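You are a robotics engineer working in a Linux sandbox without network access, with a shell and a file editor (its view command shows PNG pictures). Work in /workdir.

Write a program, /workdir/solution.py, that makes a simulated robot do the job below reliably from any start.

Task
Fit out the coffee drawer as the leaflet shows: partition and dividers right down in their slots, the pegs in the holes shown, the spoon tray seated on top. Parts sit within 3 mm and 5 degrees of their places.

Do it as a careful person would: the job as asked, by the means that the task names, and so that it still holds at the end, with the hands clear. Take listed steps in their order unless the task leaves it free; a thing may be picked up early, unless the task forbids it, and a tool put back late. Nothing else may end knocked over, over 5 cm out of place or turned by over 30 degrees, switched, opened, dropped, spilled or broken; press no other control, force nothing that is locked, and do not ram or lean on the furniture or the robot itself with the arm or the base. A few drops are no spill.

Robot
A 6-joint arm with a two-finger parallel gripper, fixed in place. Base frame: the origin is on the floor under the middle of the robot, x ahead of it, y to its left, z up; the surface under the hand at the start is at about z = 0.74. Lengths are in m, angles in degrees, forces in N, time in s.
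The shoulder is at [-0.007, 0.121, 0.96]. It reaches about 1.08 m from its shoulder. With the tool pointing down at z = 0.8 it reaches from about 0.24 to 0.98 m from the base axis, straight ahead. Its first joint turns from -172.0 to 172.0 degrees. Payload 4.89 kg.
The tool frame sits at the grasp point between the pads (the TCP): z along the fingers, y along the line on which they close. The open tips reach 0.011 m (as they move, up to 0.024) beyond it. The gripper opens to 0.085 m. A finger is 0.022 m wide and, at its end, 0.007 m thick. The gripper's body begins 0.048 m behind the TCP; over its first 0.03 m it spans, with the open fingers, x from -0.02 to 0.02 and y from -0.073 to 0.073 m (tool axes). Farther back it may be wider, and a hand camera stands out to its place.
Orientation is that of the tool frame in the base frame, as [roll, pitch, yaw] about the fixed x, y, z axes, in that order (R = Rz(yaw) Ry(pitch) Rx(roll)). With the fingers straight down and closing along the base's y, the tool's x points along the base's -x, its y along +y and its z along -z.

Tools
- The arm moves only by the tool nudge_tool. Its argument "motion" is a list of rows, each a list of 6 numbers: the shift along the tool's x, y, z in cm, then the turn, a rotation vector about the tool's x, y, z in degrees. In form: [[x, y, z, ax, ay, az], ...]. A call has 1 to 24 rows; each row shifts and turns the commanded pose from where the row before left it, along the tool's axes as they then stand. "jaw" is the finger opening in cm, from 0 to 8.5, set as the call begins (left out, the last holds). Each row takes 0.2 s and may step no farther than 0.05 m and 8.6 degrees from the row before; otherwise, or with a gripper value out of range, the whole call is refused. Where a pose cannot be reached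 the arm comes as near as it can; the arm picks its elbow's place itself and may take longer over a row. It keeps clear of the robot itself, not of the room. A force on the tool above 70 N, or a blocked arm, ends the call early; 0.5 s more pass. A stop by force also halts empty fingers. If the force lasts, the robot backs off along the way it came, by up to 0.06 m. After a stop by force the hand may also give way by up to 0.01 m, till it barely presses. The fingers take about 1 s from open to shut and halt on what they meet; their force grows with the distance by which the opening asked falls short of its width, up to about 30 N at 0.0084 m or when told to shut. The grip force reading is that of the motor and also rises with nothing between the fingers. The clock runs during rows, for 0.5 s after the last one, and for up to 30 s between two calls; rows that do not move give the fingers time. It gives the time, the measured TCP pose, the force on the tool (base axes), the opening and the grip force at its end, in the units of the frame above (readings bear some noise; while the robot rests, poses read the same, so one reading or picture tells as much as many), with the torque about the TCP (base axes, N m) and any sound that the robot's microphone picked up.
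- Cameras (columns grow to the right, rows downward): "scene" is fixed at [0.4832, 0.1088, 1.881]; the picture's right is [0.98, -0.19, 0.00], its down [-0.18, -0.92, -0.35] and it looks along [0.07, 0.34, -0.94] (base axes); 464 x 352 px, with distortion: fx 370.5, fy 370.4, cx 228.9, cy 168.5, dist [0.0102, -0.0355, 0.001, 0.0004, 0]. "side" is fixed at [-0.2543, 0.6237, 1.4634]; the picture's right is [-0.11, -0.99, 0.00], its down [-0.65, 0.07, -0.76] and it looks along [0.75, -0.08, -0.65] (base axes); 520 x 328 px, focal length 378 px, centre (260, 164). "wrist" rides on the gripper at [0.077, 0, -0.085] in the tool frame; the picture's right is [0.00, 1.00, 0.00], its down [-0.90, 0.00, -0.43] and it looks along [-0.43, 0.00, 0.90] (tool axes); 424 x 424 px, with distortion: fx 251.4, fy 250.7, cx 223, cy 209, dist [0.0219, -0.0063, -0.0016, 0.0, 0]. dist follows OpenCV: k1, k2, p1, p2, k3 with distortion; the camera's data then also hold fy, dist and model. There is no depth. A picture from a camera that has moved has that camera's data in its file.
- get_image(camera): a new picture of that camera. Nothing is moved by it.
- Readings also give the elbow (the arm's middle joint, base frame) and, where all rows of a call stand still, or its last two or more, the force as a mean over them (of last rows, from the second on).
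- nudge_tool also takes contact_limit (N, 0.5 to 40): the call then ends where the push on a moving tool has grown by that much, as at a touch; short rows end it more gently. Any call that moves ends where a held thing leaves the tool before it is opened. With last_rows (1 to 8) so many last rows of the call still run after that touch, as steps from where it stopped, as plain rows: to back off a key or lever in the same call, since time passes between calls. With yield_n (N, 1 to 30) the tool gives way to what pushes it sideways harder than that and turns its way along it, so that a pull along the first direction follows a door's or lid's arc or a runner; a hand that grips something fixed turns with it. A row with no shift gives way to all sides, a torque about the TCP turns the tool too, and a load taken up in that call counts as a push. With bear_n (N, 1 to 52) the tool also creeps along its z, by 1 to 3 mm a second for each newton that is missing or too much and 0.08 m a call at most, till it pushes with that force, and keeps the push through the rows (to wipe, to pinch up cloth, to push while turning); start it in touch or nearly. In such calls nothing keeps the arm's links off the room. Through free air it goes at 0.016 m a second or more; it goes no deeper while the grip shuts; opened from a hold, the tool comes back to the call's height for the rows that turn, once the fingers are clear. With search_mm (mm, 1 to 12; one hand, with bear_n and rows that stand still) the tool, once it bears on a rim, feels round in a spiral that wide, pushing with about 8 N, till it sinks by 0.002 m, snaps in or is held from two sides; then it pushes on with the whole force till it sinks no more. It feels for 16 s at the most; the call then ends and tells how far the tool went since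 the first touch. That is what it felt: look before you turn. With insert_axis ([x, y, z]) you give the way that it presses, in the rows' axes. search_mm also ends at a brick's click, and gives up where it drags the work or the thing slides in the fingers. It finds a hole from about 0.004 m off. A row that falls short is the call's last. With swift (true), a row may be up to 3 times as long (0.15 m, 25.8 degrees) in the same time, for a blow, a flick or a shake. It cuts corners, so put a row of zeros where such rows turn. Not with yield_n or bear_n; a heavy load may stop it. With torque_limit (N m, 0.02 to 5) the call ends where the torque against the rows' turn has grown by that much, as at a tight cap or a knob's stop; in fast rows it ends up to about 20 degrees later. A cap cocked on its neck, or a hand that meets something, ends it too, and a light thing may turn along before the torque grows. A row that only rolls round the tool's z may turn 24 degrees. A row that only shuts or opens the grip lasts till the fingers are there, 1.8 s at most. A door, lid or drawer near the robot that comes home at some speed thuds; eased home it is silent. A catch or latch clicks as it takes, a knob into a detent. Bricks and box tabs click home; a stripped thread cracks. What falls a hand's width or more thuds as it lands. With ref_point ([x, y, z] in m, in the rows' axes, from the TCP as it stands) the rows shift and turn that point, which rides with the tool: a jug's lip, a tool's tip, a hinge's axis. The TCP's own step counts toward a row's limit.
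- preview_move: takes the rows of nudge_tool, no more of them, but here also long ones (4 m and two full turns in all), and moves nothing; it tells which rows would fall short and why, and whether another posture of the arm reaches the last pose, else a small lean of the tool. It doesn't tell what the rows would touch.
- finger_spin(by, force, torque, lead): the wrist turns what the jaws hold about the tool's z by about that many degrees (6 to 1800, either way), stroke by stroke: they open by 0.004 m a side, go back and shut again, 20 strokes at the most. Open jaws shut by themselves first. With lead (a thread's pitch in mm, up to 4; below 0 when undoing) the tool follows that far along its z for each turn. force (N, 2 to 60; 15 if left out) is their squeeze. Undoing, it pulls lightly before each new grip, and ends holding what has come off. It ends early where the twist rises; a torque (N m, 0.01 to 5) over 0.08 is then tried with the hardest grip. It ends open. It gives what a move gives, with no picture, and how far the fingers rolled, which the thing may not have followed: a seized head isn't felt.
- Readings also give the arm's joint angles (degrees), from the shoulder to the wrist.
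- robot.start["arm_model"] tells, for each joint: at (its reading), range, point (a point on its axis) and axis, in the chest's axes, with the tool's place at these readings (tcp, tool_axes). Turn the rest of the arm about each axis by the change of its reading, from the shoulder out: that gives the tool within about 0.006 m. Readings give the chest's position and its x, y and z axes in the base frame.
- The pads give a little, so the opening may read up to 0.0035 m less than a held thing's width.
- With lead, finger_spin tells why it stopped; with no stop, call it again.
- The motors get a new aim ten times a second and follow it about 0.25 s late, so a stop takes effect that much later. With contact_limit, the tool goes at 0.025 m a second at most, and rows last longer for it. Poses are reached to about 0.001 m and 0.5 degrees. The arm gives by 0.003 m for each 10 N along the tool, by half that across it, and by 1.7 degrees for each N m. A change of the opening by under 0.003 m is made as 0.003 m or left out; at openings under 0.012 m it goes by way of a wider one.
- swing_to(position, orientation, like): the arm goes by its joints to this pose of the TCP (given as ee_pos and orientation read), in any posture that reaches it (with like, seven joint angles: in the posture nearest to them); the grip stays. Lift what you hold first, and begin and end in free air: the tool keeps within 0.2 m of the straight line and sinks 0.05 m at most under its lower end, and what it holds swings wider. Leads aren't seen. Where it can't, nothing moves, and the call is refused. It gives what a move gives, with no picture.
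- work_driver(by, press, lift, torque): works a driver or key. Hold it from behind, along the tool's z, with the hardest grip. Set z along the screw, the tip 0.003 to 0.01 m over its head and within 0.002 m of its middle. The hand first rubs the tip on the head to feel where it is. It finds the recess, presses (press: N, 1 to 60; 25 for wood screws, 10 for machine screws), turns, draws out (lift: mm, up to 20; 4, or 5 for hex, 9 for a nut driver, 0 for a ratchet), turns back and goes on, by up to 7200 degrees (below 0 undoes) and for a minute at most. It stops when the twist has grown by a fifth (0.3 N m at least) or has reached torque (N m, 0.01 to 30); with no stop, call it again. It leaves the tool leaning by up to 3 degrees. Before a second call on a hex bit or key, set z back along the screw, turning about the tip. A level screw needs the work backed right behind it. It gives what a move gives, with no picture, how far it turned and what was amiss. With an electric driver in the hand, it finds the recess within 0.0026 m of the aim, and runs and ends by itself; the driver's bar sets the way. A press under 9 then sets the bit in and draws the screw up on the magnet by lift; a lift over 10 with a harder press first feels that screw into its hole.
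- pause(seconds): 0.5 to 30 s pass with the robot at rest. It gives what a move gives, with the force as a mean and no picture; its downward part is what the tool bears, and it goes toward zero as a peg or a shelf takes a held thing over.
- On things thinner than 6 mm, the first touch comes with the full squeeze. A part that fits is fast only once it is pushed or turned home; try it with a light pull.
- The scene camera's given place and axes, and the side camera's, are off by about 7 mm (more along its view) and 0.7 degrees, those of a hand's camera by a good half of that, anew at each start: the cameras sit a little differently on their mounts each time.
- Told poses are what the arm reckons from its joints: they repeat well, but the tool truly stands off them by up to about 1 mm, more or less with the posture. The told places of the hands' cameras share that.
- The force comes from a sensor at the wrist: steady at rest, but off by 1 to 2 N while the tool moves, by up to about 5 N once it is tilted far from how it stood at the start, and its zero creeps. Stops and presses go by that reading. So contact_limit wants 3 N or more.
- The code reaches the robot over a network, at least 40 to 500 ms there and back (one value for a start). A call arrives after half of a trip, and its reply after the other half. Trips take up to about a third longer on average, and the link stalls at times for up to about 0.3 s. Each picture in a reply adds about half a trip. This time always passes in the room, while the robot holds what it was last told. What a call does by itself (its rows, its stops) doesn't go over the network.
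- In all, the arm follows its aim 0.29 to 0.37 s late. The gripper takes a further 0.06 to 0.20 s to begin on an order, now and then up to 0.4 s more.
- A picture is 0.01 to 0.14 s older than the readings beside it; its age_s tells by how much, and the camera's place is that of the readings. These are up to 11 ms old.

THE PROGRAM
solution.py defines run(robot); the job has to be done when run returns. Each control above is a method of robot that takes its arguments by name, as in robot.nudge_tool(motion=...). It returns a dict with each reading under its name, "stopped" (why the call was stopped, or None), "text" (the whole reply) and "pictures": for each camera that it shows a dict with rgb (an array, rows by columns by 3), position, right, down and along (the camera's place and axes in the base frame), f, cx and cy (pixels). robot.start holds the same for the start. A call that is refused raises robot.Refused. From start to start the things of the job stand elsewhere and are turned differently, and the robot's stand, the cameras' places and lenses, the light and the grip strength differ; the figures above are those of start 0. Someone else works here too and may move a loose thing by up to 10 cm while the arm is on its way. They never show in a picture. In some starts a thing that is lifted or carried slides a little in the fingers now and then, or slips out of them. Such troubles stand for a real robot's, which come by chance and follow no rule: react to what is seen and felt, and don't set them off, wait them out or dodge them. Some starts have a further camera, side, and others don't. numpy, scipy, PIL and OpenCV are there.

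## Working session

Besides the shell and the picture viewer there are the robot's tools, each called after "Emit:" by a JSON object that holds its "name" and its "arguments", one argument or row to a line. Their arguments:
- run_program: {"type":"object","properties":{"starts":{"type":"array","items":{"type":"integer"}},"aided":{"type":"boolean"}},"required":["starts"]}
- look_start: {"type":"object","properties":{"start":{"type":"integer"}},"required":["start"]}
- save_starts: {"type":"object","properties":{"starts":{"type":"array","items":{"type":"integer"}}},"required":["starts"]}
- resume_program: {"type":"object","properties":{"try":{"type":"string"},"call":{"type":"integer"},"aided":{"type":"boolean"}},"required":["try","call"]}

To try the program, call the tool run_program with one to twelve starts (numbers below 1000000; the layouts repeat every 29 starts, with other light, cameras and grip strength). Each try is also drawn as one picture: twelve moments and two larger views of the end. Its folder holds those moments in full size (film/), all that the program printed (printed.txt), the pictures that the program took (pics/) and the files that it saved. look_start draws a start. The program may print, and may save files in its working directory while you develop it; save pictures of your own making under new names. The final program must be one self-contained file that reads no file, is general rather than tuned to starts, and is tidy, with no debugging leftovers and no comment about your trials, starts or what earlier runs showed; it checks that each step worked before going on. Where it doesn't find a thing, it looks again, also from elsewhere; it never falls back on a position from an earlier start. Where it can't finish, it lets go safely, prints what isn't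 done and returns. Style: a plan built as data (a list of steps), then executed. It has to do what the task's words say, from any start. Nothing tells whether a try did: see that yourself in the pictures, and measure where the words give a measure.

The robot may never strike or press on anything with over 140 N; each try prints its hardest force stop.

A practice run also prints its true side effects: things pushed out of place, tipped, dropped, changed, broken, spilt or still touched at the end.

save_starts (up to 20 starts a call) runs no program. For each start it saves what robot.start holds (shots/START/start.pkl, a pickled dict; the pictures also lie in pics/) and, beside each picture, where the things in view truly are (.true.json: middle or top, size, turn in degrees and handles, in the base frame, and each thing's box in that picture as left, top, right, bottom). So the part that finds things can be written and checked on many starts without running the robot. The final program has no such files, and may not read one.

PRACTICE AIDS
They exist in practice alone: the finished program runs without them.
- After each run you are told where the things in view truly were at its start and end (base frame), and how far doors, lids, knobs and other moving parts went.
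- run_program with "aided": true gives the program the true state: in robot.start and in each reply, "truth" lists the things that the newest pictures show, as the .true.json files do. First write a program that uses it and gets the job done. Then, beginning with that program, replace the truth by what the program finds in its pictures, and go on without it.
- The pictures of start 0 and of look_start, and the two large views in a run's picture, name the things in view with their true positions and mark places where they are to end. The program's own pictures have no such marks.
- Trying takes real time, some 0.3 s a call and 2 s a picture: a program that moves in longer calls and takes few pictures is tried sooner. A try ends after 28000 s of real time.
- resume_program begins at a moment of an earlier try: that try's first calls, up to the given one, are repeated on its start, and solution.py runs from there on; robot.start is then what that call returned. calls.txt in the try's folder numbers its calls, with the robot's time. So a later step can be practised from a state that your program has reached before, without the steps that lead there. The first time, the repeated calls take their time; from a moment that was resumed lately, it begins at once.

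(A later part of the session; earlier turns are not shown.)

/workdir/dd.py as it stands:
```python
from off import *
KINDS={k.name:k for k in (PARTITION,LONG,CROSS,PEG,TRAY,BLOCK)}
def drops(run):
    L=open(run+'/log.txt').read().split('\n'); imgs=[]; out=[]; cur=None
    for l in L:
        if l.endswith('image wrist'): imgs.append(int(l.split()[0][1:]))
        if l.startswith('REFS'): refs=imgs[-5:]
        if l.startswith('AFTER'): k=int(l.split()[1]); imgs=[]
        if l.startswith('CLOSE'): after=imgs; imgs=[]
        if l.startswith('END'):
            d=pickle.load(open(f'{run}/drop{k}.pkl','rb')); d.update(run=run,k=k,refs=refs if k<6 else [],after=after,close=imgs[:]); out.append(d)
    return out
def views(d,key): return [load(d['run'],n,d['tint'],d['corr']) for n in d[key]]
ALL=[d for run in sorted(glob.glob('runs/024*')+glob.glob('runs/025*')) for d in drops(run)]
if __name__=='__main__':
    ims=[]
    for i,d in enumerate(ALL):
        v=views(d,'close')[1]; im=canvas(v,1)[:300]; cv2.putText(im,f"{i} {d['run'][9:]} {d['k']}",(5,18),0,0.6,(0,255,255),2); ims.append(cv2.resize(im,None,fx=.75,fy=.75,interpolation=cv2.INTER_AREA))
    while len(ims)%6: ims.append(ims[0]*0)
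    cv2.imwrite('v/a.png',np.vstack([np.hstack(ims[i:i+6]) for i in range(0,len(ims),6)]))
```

View /workdir/v/a.png

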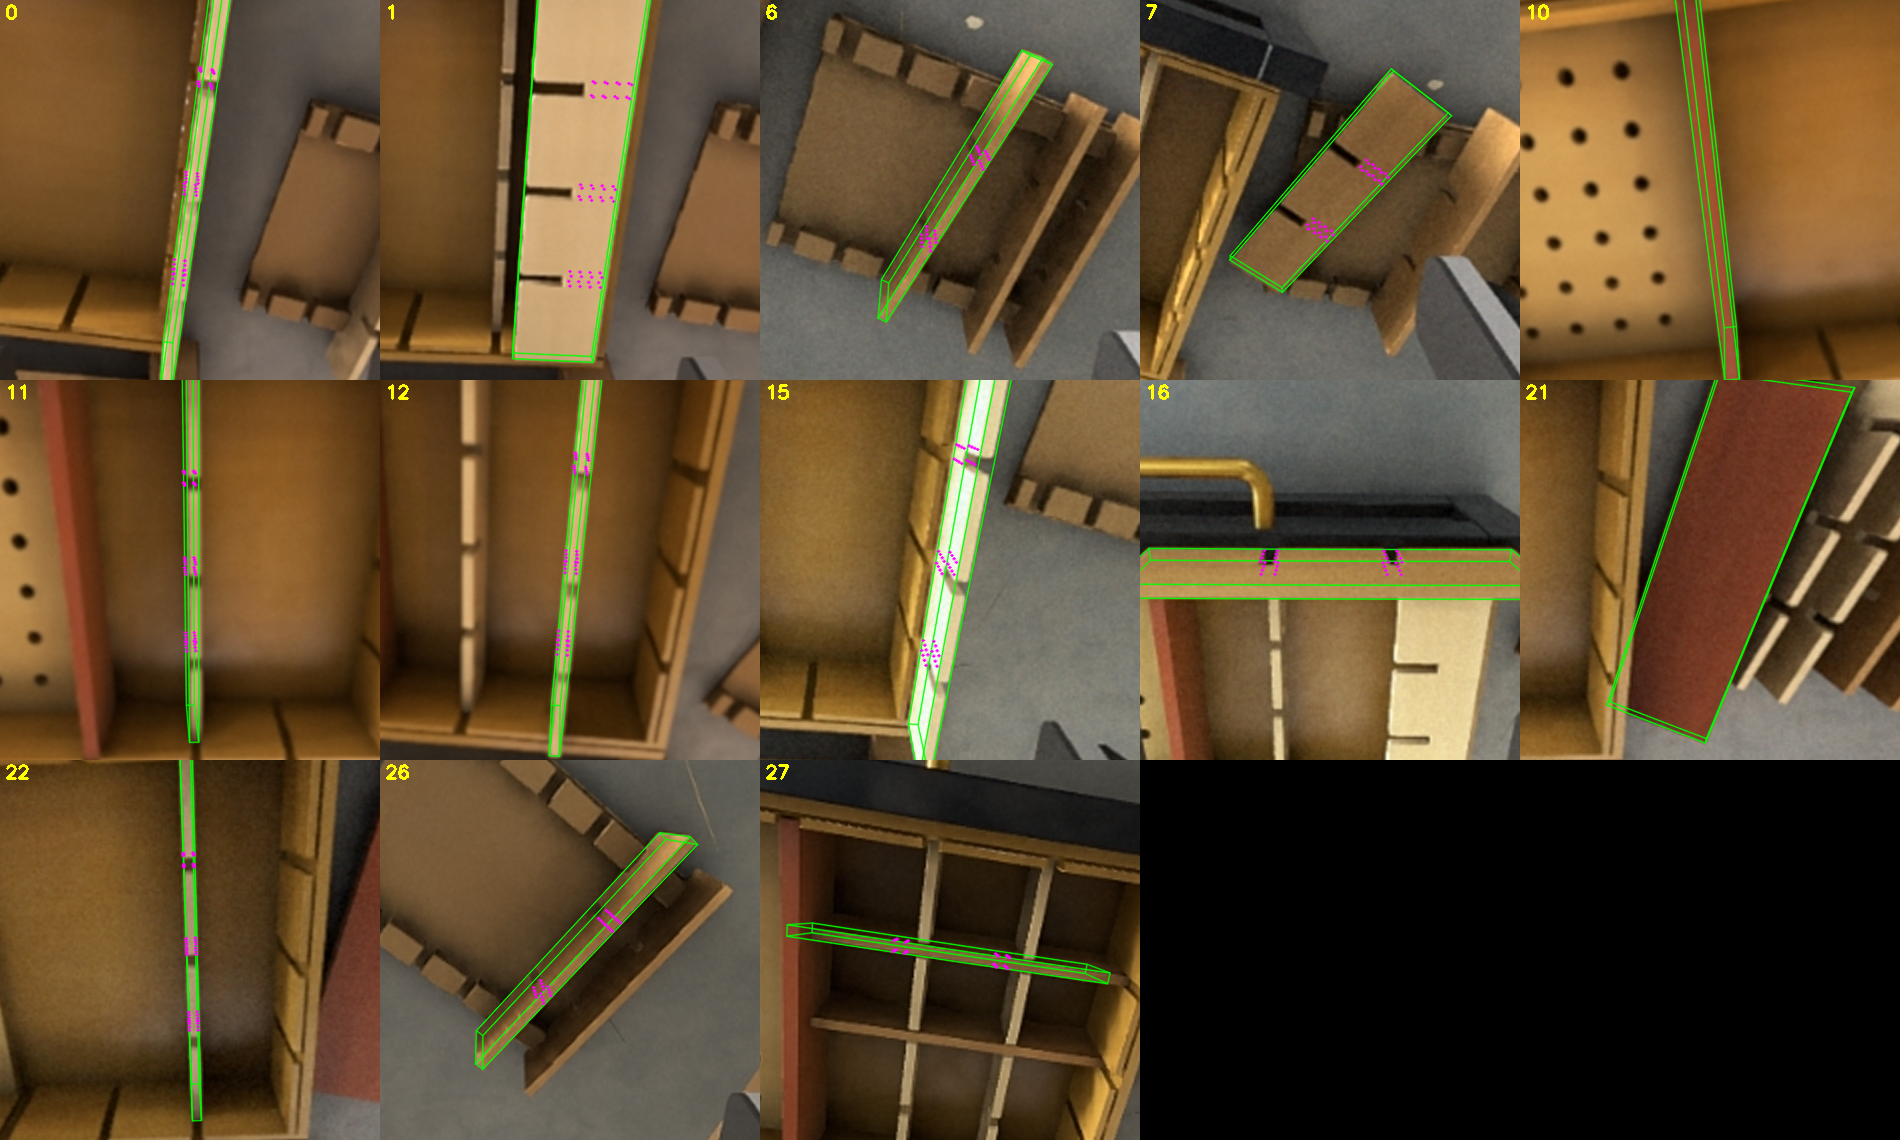

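```bash
cd /workdir; python3 e2.py 2 3 4 5 8 9 13 14 17 18 19 20 23 24 25 28
```

```text
2 peg merit 0.68 err [19.8 88.5 29.5] tilt 92 90 yaw -64 -14.0 t 1.3
3 peg merit 0.8 err [-22.2  62.6  10. ] tilt 90 90 yaw -162 -14.0 t 1.3
4 peg merit 0.78 err [-12.7  -6.7  26.3] tilt 141 90 yaw 164 -129.0 t 1.3
5 spoon tray merit 0.85 err [ 1.1 -0.9  3.5] tilt 177 0 yaw -35 -125.0 t 1.7
8 peg merit 0.82 err [-0.4  1.9  3.9] tilt 106 90 yaw -123 -134.0 t 1.1
9 spoon tray merit 0.79 err [-15.6 -10.4  -0.8] tilt 73 90 yaw 44 35.0 t 2.3
13 peg merit 0.75 err [ 9.7 -4.5  2.1] tilt 71 90 yaw 40 60.0 t 1.4
14 spoon tray merit 0.72 err [17.6 12.5 -3.2] tilt 78 90 yaw -129 61.0 t 2.2
17 peg merit 0.74 err [-7.2 -7.4  0.3] tilt 88 91 yaw 143 -39.0 t 1.6
18 peg merit 0.77 err [-0.6  1.2  0.9] tilt 91 91 yaw 142 -39.0 t 1.5
19 peg merit 0.75 err [-6.  -6.1  2.1] tilt 101 91 yaw -28 -39.0 t 1.5
20 spoon tray merit 0.85 err [ 1.6 -1.1 -4.2] tilt 23 20 yaw 86 -5.0 t 1.6
23 peg merit 0.8 err [ 0.5 -8.1 11.3] tilt 44 90 yaw 154 25.0 t 1.4
24 peg merit 0.7 err [ 5.8 -1.4 13.4] tilt 162 0 yaw -100 -97.0 t 1.2
25 spoon tray merit 0.84 err [ 8.6  1.8 15.7] tilt 79 0 yaw 7 -83.0 t 1.9
28 spoon tray merit 0.85 err [-0.   5.3 -7.8] tilt 100 11 yaw 44 -43.0 t 2.6
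```

View /workdir/v/a.png

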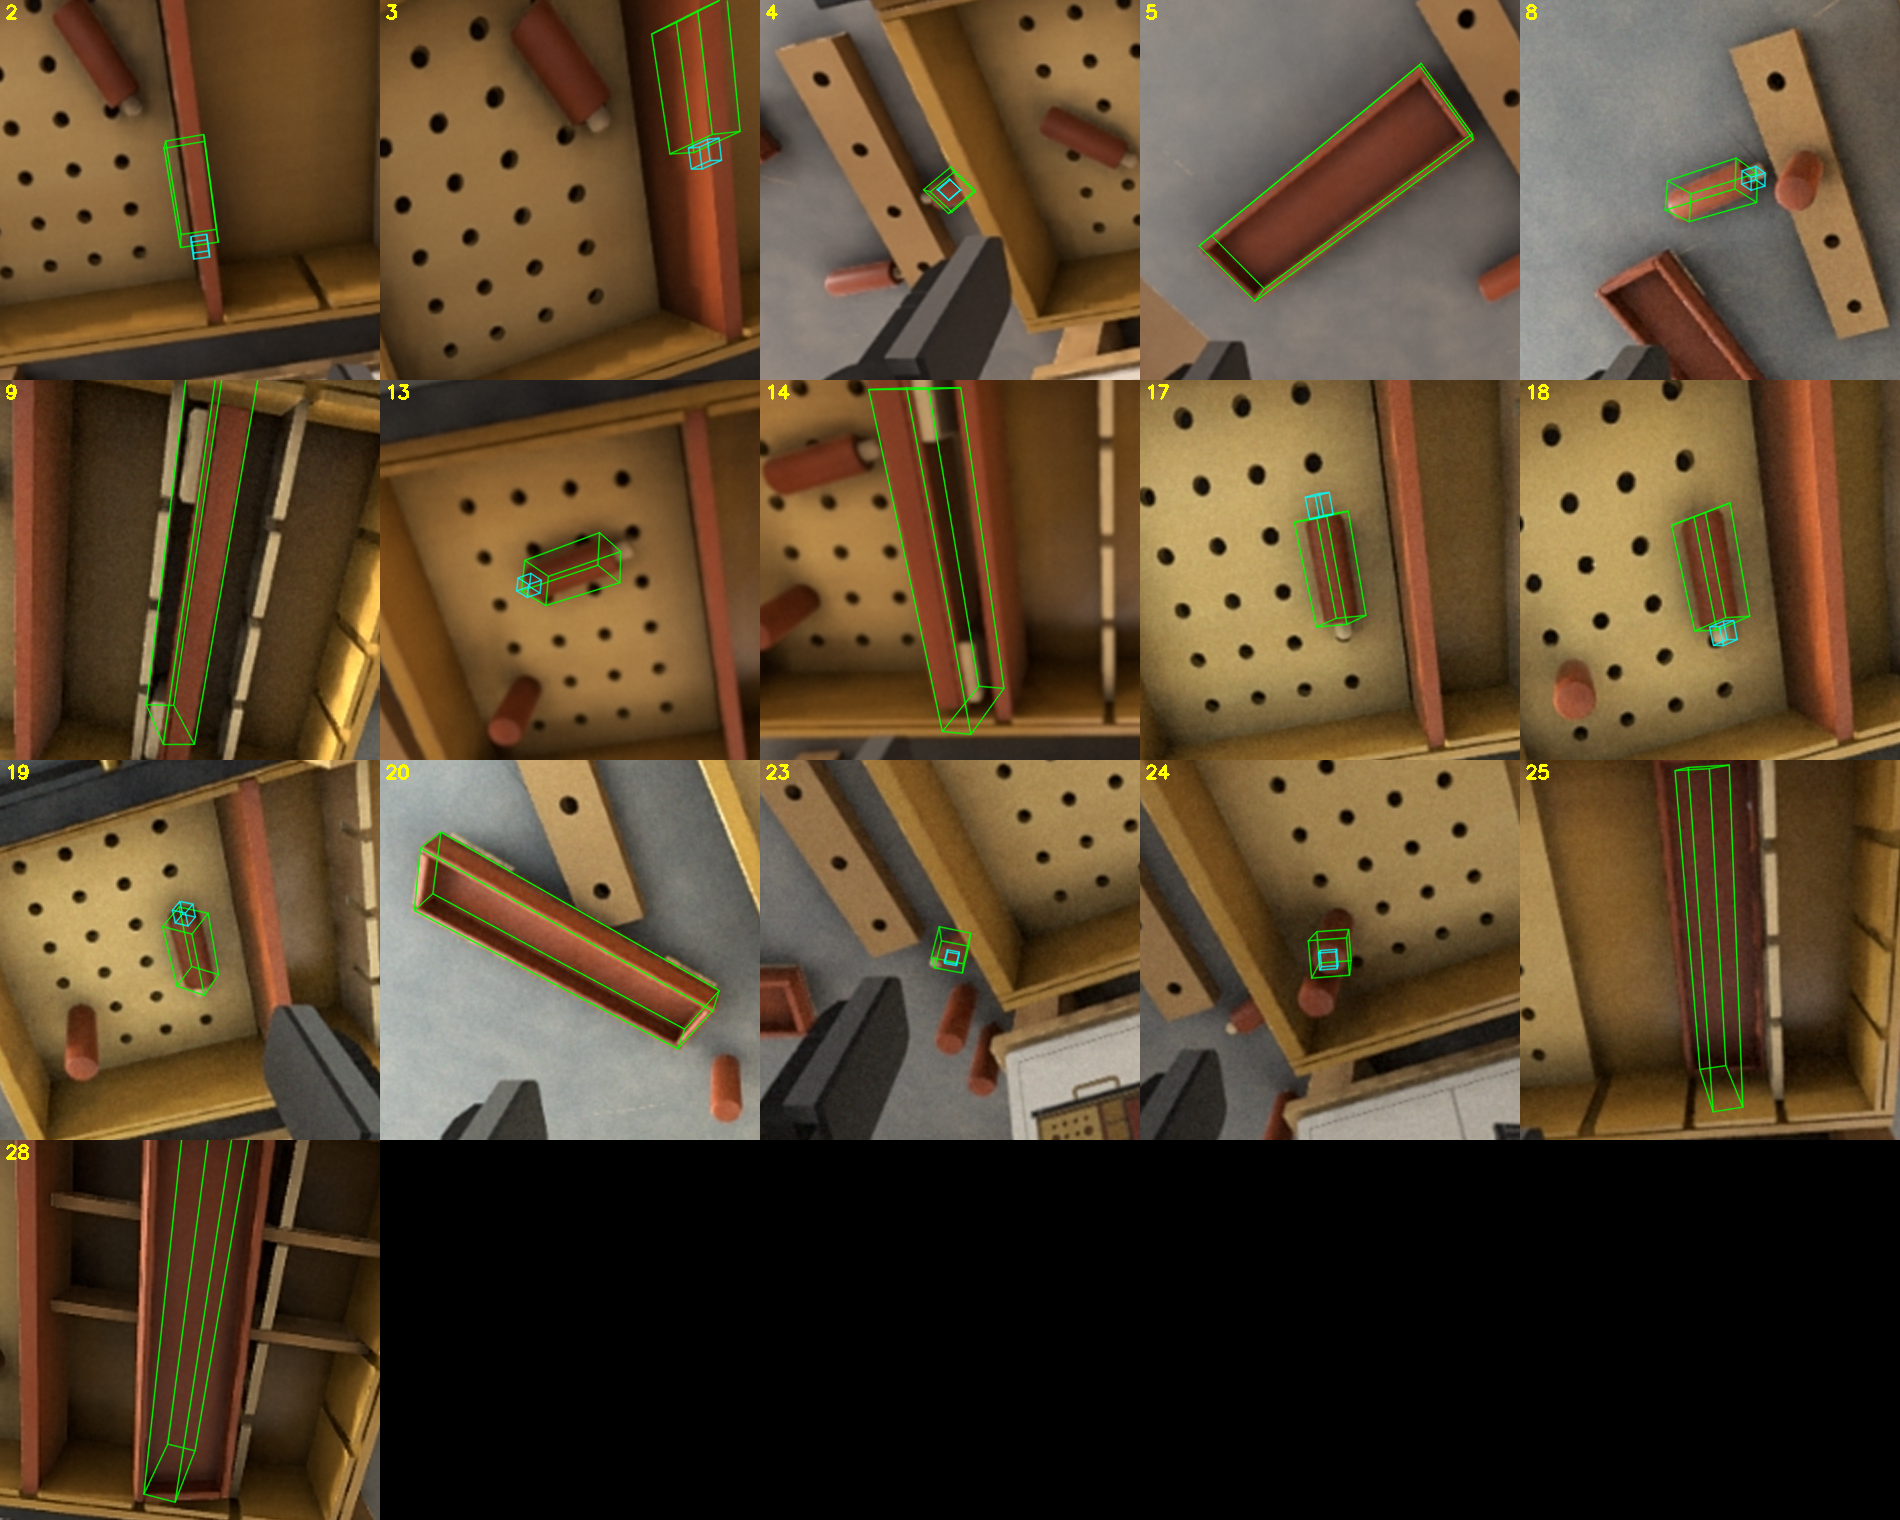

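```bash
cd /workdir && ls && wc -l src/*.py
```

```text
a1.py
a2.py
a3.py
a4.py
a5.py
a6.py
a7.py
a8.py
body.py
build.py
cam.py
col.py
col2.py
core.py
dd.py
dev.py
devhead.py
e1.py
e2.py
ed.py
geo1.py
geo2.py
geo3.py
geo4.py
ih.py
lg.py
lib0.py
lint.py
mont.py
off.py
pics
runs
shots
sm.py
solution.py
src
src_v1
src_v2
src_v3
start0
t1.py
t2.py
t3.py
t4.py
t5.py
t6.py
t7.py
t8.py
t9.py
tab.py
up.py
v
x0.pkl
x0f.pkl
x1.py
x1f.pkl
x3f.pkl
x_drift.py
x_drop.py
x_ends.py
x_ins.py
x_move.py
x_plate.py
x_survey.py
  228 src/10_model.py
  175 src/20_arm.py
  227 src/30_view.py
  249 src/40_find.py
  174 src/45_stray.py
  129 src/50_cell.py
   75 src/55_grasp.py
  184 src/60_survey.py
  226 src/65_hand.py
  145 src/70_job.py
 1812 total
```

```bash
cd /workdir && cat src/10_model.py src/20_arm.py
```

```text
"""Fits out the coffee drawer as its leaflet shows.

Lengths are in metres, angles in degrees, poses are 4x4 matrices.  The drawer's frame has its
origin under the middle of the hole grid, x to the drawer's right and y to its back.
"""
import heapq
from collections import namedtuple
from dataclasses import dataclass
from functools import cache, cached_property, partial
from itertools import product

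import cv2
import numpy as np
from numpy.linalg import inv, norm
from scipy.ndimage import map_coordinates
from scipy.optimize import least_squares
from scipy.spatial.transform import Rotation


# ------------------------------------------------------------------------------------ geometry

UP = np.array([0.0, 0.0, 1.0])


def shift(x=0.0, y=0.0, z=0.0):
    pose = np.eye(4)
    pose[:3, 3] = x, y, z
    return pose


def turn(x=0.0, y=0.0, z=0.0):
    pose = np.eye(4)
    pose[:3, :3] = cv2.Rodrigues(np.radians([x, y, z], dtype=float))[0]
    return pose


def level_pose(x, y, z, yaw):
    return shift(x, y, z) @ turn(z=yaw)


def hand_pose(position, heading, tilt=0.0):
    """The tool pointing down, its camera looking along heading, leaning that way by tilt."""
    return shift(*position) @ turn(z=heading) @ turn(y=180 - tilt)


def nudged(pose, change):
    return pose @ shift(*change[:3]) @ turn(*change[3:6])


def moved(pose, points):
    return np.asarray(points, float) @ pose[:3, :3].T + pose[:3, 3]


def yaw_of(pose):
    return np.degrees(np.arctan2(pose[1, 0], pose[0, 0]))


def turn_of(pose):
    return Rotation.from_matrix(pose[:3, :3]).as_rotvec(degrees=True)


def wrapped(angle):
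    return (angle + 180) % 360 - 180


def apart(a, b):
    """Distance and angle between two poses."""
    step = inv(a) @ b
    return norm(step[:3, 3]), norm(turn_of(step))


def lattice(xs, ys, zs):
    return np.array(list(product(*map(np.atleast_1d, (xs, ys, zs)))), float)


def ring(radius, z, count=24):
    angles = np.arange(count) * 2 * np.pi / count
    return np.c_[radius * np.cos(angles), radius * np.sin(angles), np.full(count, z)]


def between(start, goal, step=0.01, swing=3.0, eased=False):
    """Poses on the straight way from start (left out) to goal."""
    distance, angle = apart(start, goal)
    count = int(np.ceil(max(distance / step, angle / swing, 1) * (1.5 if eased else 1)))
    share = np.arange(1, count + 1) / count
    if eased:
        share = share * share * (3 - 2 * share)
    rotation = turn_of(inv(start) @ goal)
    poses = np.tile(np.eye(4), (count, 1, 1))
    turns = Rotation.from_rotvec(np.outer(share, rotation), degrees=True).as_matrix()
    poses[:, :3, :3] = start[:3, :3] @ turns
    poses[:, :3, 3] = start[:3, 3] + np.outer(share, goal[:3, 3] - start[:3, 3])
    return poses


class Box(namedtuple("Box", "pose half")):
    @staticmethod
    def spanning(xs, ys, zs):
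        limits = np.array([xs, ys, zs], float)
        return Box(shift(*limits.mean(1)), abs(limits[:, 1] - limits[:, 0]) / 2)

    def at(self, pose):
        return Box(pose @ self.pose, self.half)

    @property
    def corners(self):
        return moved(self.pose, lattice([-1, 1], [-1, 1], [-1, 1]) * self.half)

    def distance(self, points):
        beyond = abs(moved(inv(self.pose), points)) - self.half
        return norm(np.maximum(beyond, 0), axis=-1) + np.minimum(beyond.max(-1), 0)

    def entry(self, eye, points):
        """At what share of its way to each point a ray from eye meets the box."""
        back = inv(self.pose)
        eye = moved(back, eye)
        rays = moved(back, points) - eye + 1e-12
        a, b = (-self.half - eye) / rays, (self.half - eye) / rays
        enter, leave = np.minimum(a, b).max(-1), np.maximum(a, b).min(-1)
        return np.where((enter < leave) & (enter > 0), enter, np.inf)


def placed(boxes, pose):
    return [box.at(pose) for box in boxes]


# ------------------------------------------------------------------------------------- the kit

TABLE_Z, FLOOR_Z, BOARD_Z, RIM_Z, PANEL_Z = 0.740, 0.752, 0.7645, 0.826, 0.846
RACK_Z, RACK_PITCH = 0.746, 0.036
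HOLE_PITCH, HOLE_RADIUS = 0.032, 0.0049
HOLES = lattice((np.arange(4) - 1.5) * HOLE_PITCH, (np.arange(6) - 2.5) * HOLE_PITCH, BOARD_Z)
PEG_RADIUS, PEG_BODY, PIN_RADIUS, PIN_LENGTH = 0.011, 0.058, 0.0048, 0.011
TRAY_FEET = 0.008

WALL_BOXES = [Box.spanning(*limits) for limits in (
    ((-0.2845, -0.2727), (-0.117, 0.117), (TABLE_Z, RIM_Z)),
    ((0.0875, 0.0995), (-0.117, 0.117), (TABLE_Z, RIM_Z)),
    ((-0.2845, 0.0995), (0.105, 0.117), (TABLE_Z, RIM_Z)),
    ((-0.2845, 0.0995), (-0.117, -0.105), (TABLE_Z, RIM_Z)),
    ((-0.2975, 0.1125), (-0.137, -0.117), (TABLE_Z, PANEL_Z)),
    ((-0.160, -0.025), (-0.172, -0.137), (0.785, 0.836)))]
FLOOR_BOX = Box.spanning((-0.2845, 0.0995), (-0.117, 0.117), (TABLE_Z, FLOOR_Z))
BOARD_BOX = Box.spanning((-0.086, 0.0875), (-0.105, 0.105), (TABLE_Z, BOARD_Z))
DRAWER_BOXES = WALL_BOXES + [FLOOR_BOX, BOARD_BOX]
RACK_BOX = Box.spanning((-0.080, 0.080), (-0.105, 0.105), (TABLE_Z, 0.760))
SHEET, SHEET_SIZE = shift(z=0.8204) @ turn(x=60), (0.420, 0.297)
LEAFLET_BOXES = [Box.spanning((-0.213, 0.213), (0, 0.300), (-0.15, 0.003)).at(SHEET),
                 Box.spanning((-0.215, 0.215), (-0.016, 0.230), (TABLE_Z, 0.823))]


@dataclass(frozen=True)
class Kind:
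    """A sort of part.  Its frame lies in the middle of its main body, z up as it is fitted."""
    name: str
    size: tuple
    colour: str
    notches: tuple = ()
    notched_side: int = 0

    @property
    def half(self):
        return np.array(self.size) / 2

    @property
    def box(self):
        return Box(np.eye(4), self.half)

    @property
    def turns(self):
        """The turns that leave the part as it is."""
        return np.array([turn(z=angle) for angle in range(0, 360, 15 if self is PEG else 180)])


PARTITION = Kind("partition", (0.216, 0.009, 0.070), "red")
LONG = Kind("long divider", (0.216, 0.006, 0.050), "pale", (-0.052, 0.0, 0.052), 1)
CROSS = Kind("cross divider", (0.1775, 0.006, 0.050), "brown", (-0.029, 0.029), -1)
PEG = Kind("peg", (2 * PEG_RADIUS, 2 * PEG_RADIUS, PEG_BODY), "red")
TRAY = Kind("spoon tray", (0.200, 0.056, 0.020), "red")
BLOCK = Kind("peg block", (0.210, 0.040, 0.020), "brown")
RACK_ORDER = (PARTITION, LONG, LONG, CROSS, CROSS, CROSS)

PEG_OUTLINE = np.vstack([ring(PEG_RADIUS, -PEG_BODY / 2), ring(PEG_RADIUS, PEG_BODY / 2 - 0.002),
                         ring(PEG_RADIUS - 0.002, PEG_BODY / 2)])
PIN_BOX = Box.spanning((-PIN_RADIUS, PIN_RADIUS), (-PIN_RADIUS, PIN_RADIUS),
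                       (-PEG_BODY / 2 - PIN_LENGTH, -PEG_BODY / 2))


@dataclass(eq=False)
class Part:
    kind: Kind
    pose: np.ndarray

    @property
    def boxes(self):
        return placed([self.kind.box] + [PIN_BOX] * (self.kind is PEG), self.pose)

    @property
    def outline(self):
        return PEG_OUTLINE if self.kind is PEG else self.kind.box.corners


# ------------------------------------------------------------------------------------ the plan

Step = namedtuple("Step", "label kind place")

LANE_X, LANE_HALF = -0.1857, 0.029
PLAN = [
    Step("partition", PARTITION, level_pose(-0.0924, 0, FLOOR_Z + 0.035, 90)),
    Step("right long divider", LONG, level_pose(LANE_X + LANE_HALF, 0, FLOOR_Z + 0.025, 90)),
    Step("left long divider", LONG, level_pose(LANE_X - LANE_HALF, 0, FLOOR_Z + 0.025, 90)),
    Step("middle cross divider", CROSS, level_pose(LANE_X, 0, FLOOR_Z + 0.025, 0)),
    Step("back cross divider", CROSS, level_pose(LANE_X, 0.052, FLOOR_Z + 0.025, 0)),
    Step("front cross divider", CROSS, level_pose(LANE_X, -0.052, FLOOR_Z + 0.025, 0)),
    Step("back left peg", PEG, shift(-0.048, 0.048, BOARD_Z + PEG_BODY / 2)),
    Step("back right peg", PEG, shift(0.048, 0.048, BOARD_Z + PEG_BODY / 2)),
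    Step("front left peg", PEG, shift(-0.048, -0.048, BOARD_Z + PEG_BODY / 2)),
    Step("front right peg", PEG, shift(0.048, -0.048, BOARD_Z + PEG_BODY / 2)),
    Step("spoon tray", TRAY, level_pose(LANE_X, 0, FLOOR_Z + 0.060, 90)),
]


class Trouble(Exception):
    """A move or a look did not turn out as it should."""


class GiveUp(Exception):
    """The job cannot be finished."""


# ----------------------------------------------------------------------------------- the robot

OPEN = 0.085


def tip_reach(gap):
    """How far the finger tips stand beyond the TCP at this opening."""
    return np.sqrt(0.0575 ** 2 - (gap / 2 - 0.0056) ** 2) - 0.033


@cache
def hand_spheres(gap):
    """The gripper and its camera as rows of x, y, z, radius in the tool frame."""
    tip, side = tip_reach(gap), gap / 2
    swing = np.arccos((side - 0.0056) / 0.0575) - 1.0
    crank = (0.0306 + 0.0318 * np.cos(swing), -0.0835 + 0.0318 * np.sin(swing))
    knuckle, hinge = (side + 0.0255, tip - 0.051), (side + 0.0075, tip - 0.0445)
    links = (((side + 0.0037, tip - 0.0035), (side + 0.0037, tip - 0.035), 0.0038, (-0.0076, 0, 0.0076)),
             ((side + 0.007, tip - 0.038), knuckle, 0.007, (-0.007, 0.007)),
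             (knuckle, crank, 0.008, (0,)), (crank, (0.0306, -0.0835), 0.010, (0,)),
             (hinge, (0.0132, -0.0775), 0.008, (-0.012, 0.012)))
    finger = np.array([(x, y, z, radius) for start, end, radius, xs in links for x in xs
                       for y, z in np.linspace(start, end, int(norm(np.subtract(end, start)) / radius / 1.4) + 2)]
                      + [(0, 0.018, -0.083, 0.022), (0, 0.012, -0.100, 0.031)])
    body = [(0, 0, -0.122, 0.040), (0, 0, -0.148, 0.042), (0, 0, -0.180, 0.046),
            (0.050, 0, -0.110, 0.020), (0.083, 0, -0.098, 0.026)]
    return np.vstack([finger, finger * (1, -1, 1, 1), body])


def hand_boxes(gap):
    """What of the hand its own camera sees, in the tool frame."""
    tip, side = tip_reach(gap), gap / 2
    boxes = [Box.spanning((-0.030, 0.024), (-0.04, 0.04), (-0.075, -0.060))]
    for sign in (-1, 1):
        boxes += [Box.spanning(xs, sign * np.array(ys), zs) for xs, ys, zs in (
            ((-0.0115, 0.0115), (side, side + 0.009), (tip - 0.038, tip)),
            ((-0.015, 0.015), (side, side + 0.034), (tip - 0.060, tip - 0.030)),
            ((-0.020, 0.020), (side * 0.6, 0.075), (-0.075, tip - 0.042)))]
    return boxes


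def part_spheres(kind):
    """A held part as spheres in its own frame."""
    if kind is PEG:
        pin = [(0, 0, -PEG_BODY / 2 - PIN_LENGTH + PIN_RADIUS, PIN_RADIUS)]
        return np.array([(0, 0, z, PEG_RADIUS) for z in (-0.019, 0, 0.019)] + pin)
    radius = 0.003
    spans = [np.linspace(-h, h, int(np.ceil(h / 0.012)) + 1) for h in kind.half - radius]
    return np.c_[lattice(*spans), np.full(np.prod([len(s) for s in spans]), radius)]


class Kinematics:
    """Closed-form posture of the arm (elbow up) from the robot's own description of its joints."""

    def __init__(self, start):
        model = start["arm_model"]
        points = np.array(model["point"]) + start["chest position"]
        axes, tcp = np.array(model["axis"]), np.array(model["tcp"]) + start["chest position"]
        side = axes[1] / norm(axes[1])

        def in_plane(a, b):
            return norm(np.cross(points[a] - points[b], side))

        self.base = points[0]
        self.upper, self.fore = in_plane(1, 3), in_plane(3, 4)
        wrist = points[5] + axes[5] * ((points[6] - points[5]) @ axes[5])
        self.link = norm(np.cross(wrist - points[4], side))
        self.offset, self.tool = (wrist - self.base) @ side, norm(tcp - wrist)

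    def bearing(self, position):
        return np.degrees(np.arctan2(position[1] - self.base[1], position[0] - self.base[0]))

    def solve(self, poses):
        """For each pose: the reach to spare (below 0 if there is none) and spheres round the arm."""
        x_axis, z_axis = poses[:, :3, 0], poses[:, :3, 2]
        wrist = poses[:, :3, 3] - self.tool * z_axis - self.base
        radius = np.maximum(np.hypot(wrist[:, 0], wrist[:, 1]), self.offset + 1e-6)
        pan = np.arctan2(wrist[:, 1], wrist[:, 0]) - np.arcsin(self.offset / radius)
        ahead = np.c_[np.cos(pan), np.sin(pan), 0 * pan]
        side = np.cross(UP, ahead)
        link = np.cross(z_axis, side)
        bend = norm(link, axis=1)
        link /= bend[:, None] + 1e-9
        roll = np.degrees(np.arctan2((np.cross(link, z_axis) * x_axis).sum(1), -(link * x_axis).sum(1)))
        knuckle = wrist - self.link * link
        out, rise = (knuckle * ahead).sum(1), knuckle[:, 2]
        span = np.hypot(out, rise)
        spare = np.minimum(self.upper + self.fore - 0.004 - span, out - 0.235)
        spare[(abs(roll) > 168) | (bend < 0.35) | ((link * ahead).sum(1) < -0.1)] = -1
        cosine = (span ** 2 + self.upper ** 2 - self.fore ** 2) / (2 * span * self.upper)
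        lift = np.arctan2(rise, out) + np.arccos(np.clip(cosine, -1, 1))
        elbow = self.upper * (np.cos(lift)[:, None] * ahead + np.outer(np.sin(lift), UP))
        forearm_end = knuckle - self.offset * side
        centres = [wrist, wrist - 0.03 * z_axis, wrist - 0.05 * link, knuckle, knuckle - 0.03 * link,
                   knuckle - 0.06 * side, forearm_end, forearm_end - 0.02 * side]
        centres += [forearm_end + share * (elbow - forearm_end) for share in (0.2, 0.4, 0.6)]
        return spare, np.stack(centres, 1) + self.base, np.array([0.052] * 8 + [0.045] * 3)

    def clearance(self, poses, spheres, boxes, margin=0.05):
        """Least gap of hand and arm to the boxes and the table at each pose; -1 out of reach."""
        poses = np.asarray(poses).reshape(-1, 4, 4)
        spare, arm, arm_radii = self.solve(poses)
        result = np.full(len(poses), -1.0)
        good = spare > 0
        hand = spheres[:, :3] @ poses[good, :3, :3].transpose(0, 2, 1) + poses[good, None, :3, 3]
        centres, radii = np.concatenate([hand, arm[good]], 1), np.r_[spheres[:, 3], arm_radii]
        gaps = np.minimum(centres[..., 2] - radii - TABLE_Z + 0.003, margin)
        for box in boxes:
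            near = centres[..., 2] - radii < box.corners[:, 2].max() + margin
            gaps[near] = np.minimum(gaps[near], box.distance(centres[near]) - radii[near.nonzero()[1]])
        result[good] = gaps.min(1)
        return result


class Arm:
    """Moves the tool to poses in the base frame; keeps the pose last asked for and the latest readings."""

    def __init__(self, robot):
        self.robot, self.reading = robot, robot.start
        self.aim = self.pose

    @property
    def pose(self):
        pose = shift(*self.reading["ee_pos"])
        pose[:3, :3] = Rotation.from_euler("xyz", self.reading["orientation"], degrees=True).as_matrix()
        return pose

    @property
    def gap(self):
        return self.reading["finger_gap"]

    @property
    def load(self):
        """Force and torque on the tool."""
        return np.r_[self.reading.get("mean force", self.reading["wrist_force"]), self.reading["moment"]]

    def follow(self, poses, **options):
        """Goes through the poses, one to a row; tells whether it got to the last."""
        for first in range(0, len(poses), 24):
            chain = [self.aim, *poses[first:first + 24]]
            steps = [inv(a) @ b for a, b in zip(chain, chain[1:])]
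            rows = [[float(value) for value in (*step[:3, 3] * 100, *turn_of(step))] for step in steps]
            self.reading = self.robot.nudge_tool(motion=rows, **options)
            stopped, self.aim = self.reading["stopped"], chain[-1]
            if stopped and "row's line" in stopped:
                line = np.concatenate([between(a, b, 0.0001) for a, b in zip(chain, chain[1:])])
                self.aim = line[norm(line[:, :3, 3] - self.pose[:3, 3], axis=1).argmin()]
            elif stopped:
                self.aim = self.pose
            if stopped:
                return False
        return True

    def glide(self, *goals):
        chain = [self.aim, *goals]
        poses = [pose for a, b in zip(chain, goals) for pose in between(a, b, 0.04, 8.0, eased=True)]
        return self.follow(poses + poses[-1:])

    def retrim(self):
        """In free air: takes up the creep between the pose asked for and the pose reached."""
        step = inv(self.aim) @ self.pose
        creep, noise = np.r_[step[:3, 3], turn_of(step)], np.repeat((0.0005, 0.2), 3)
        self.aim = nudged(self.aim, creep - np.clip(0.6 * creep, -noise, noise))

    def feel(self, goal, limit, step=0.004):
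        """Goes slowly towards goal; tells whether it got there without meeting anything."""
        return self.follow([*between(self.aim, goal, step, 1.0), goal, goal, goal], contact_limit=limit)

    def rest(self, rows=3, **options):
        return self.follow([self.aim] * rows, **options)

    def set_gap(self, gap):
        self.rest(1, jaw=round(float(gap) * 100, 2))
```

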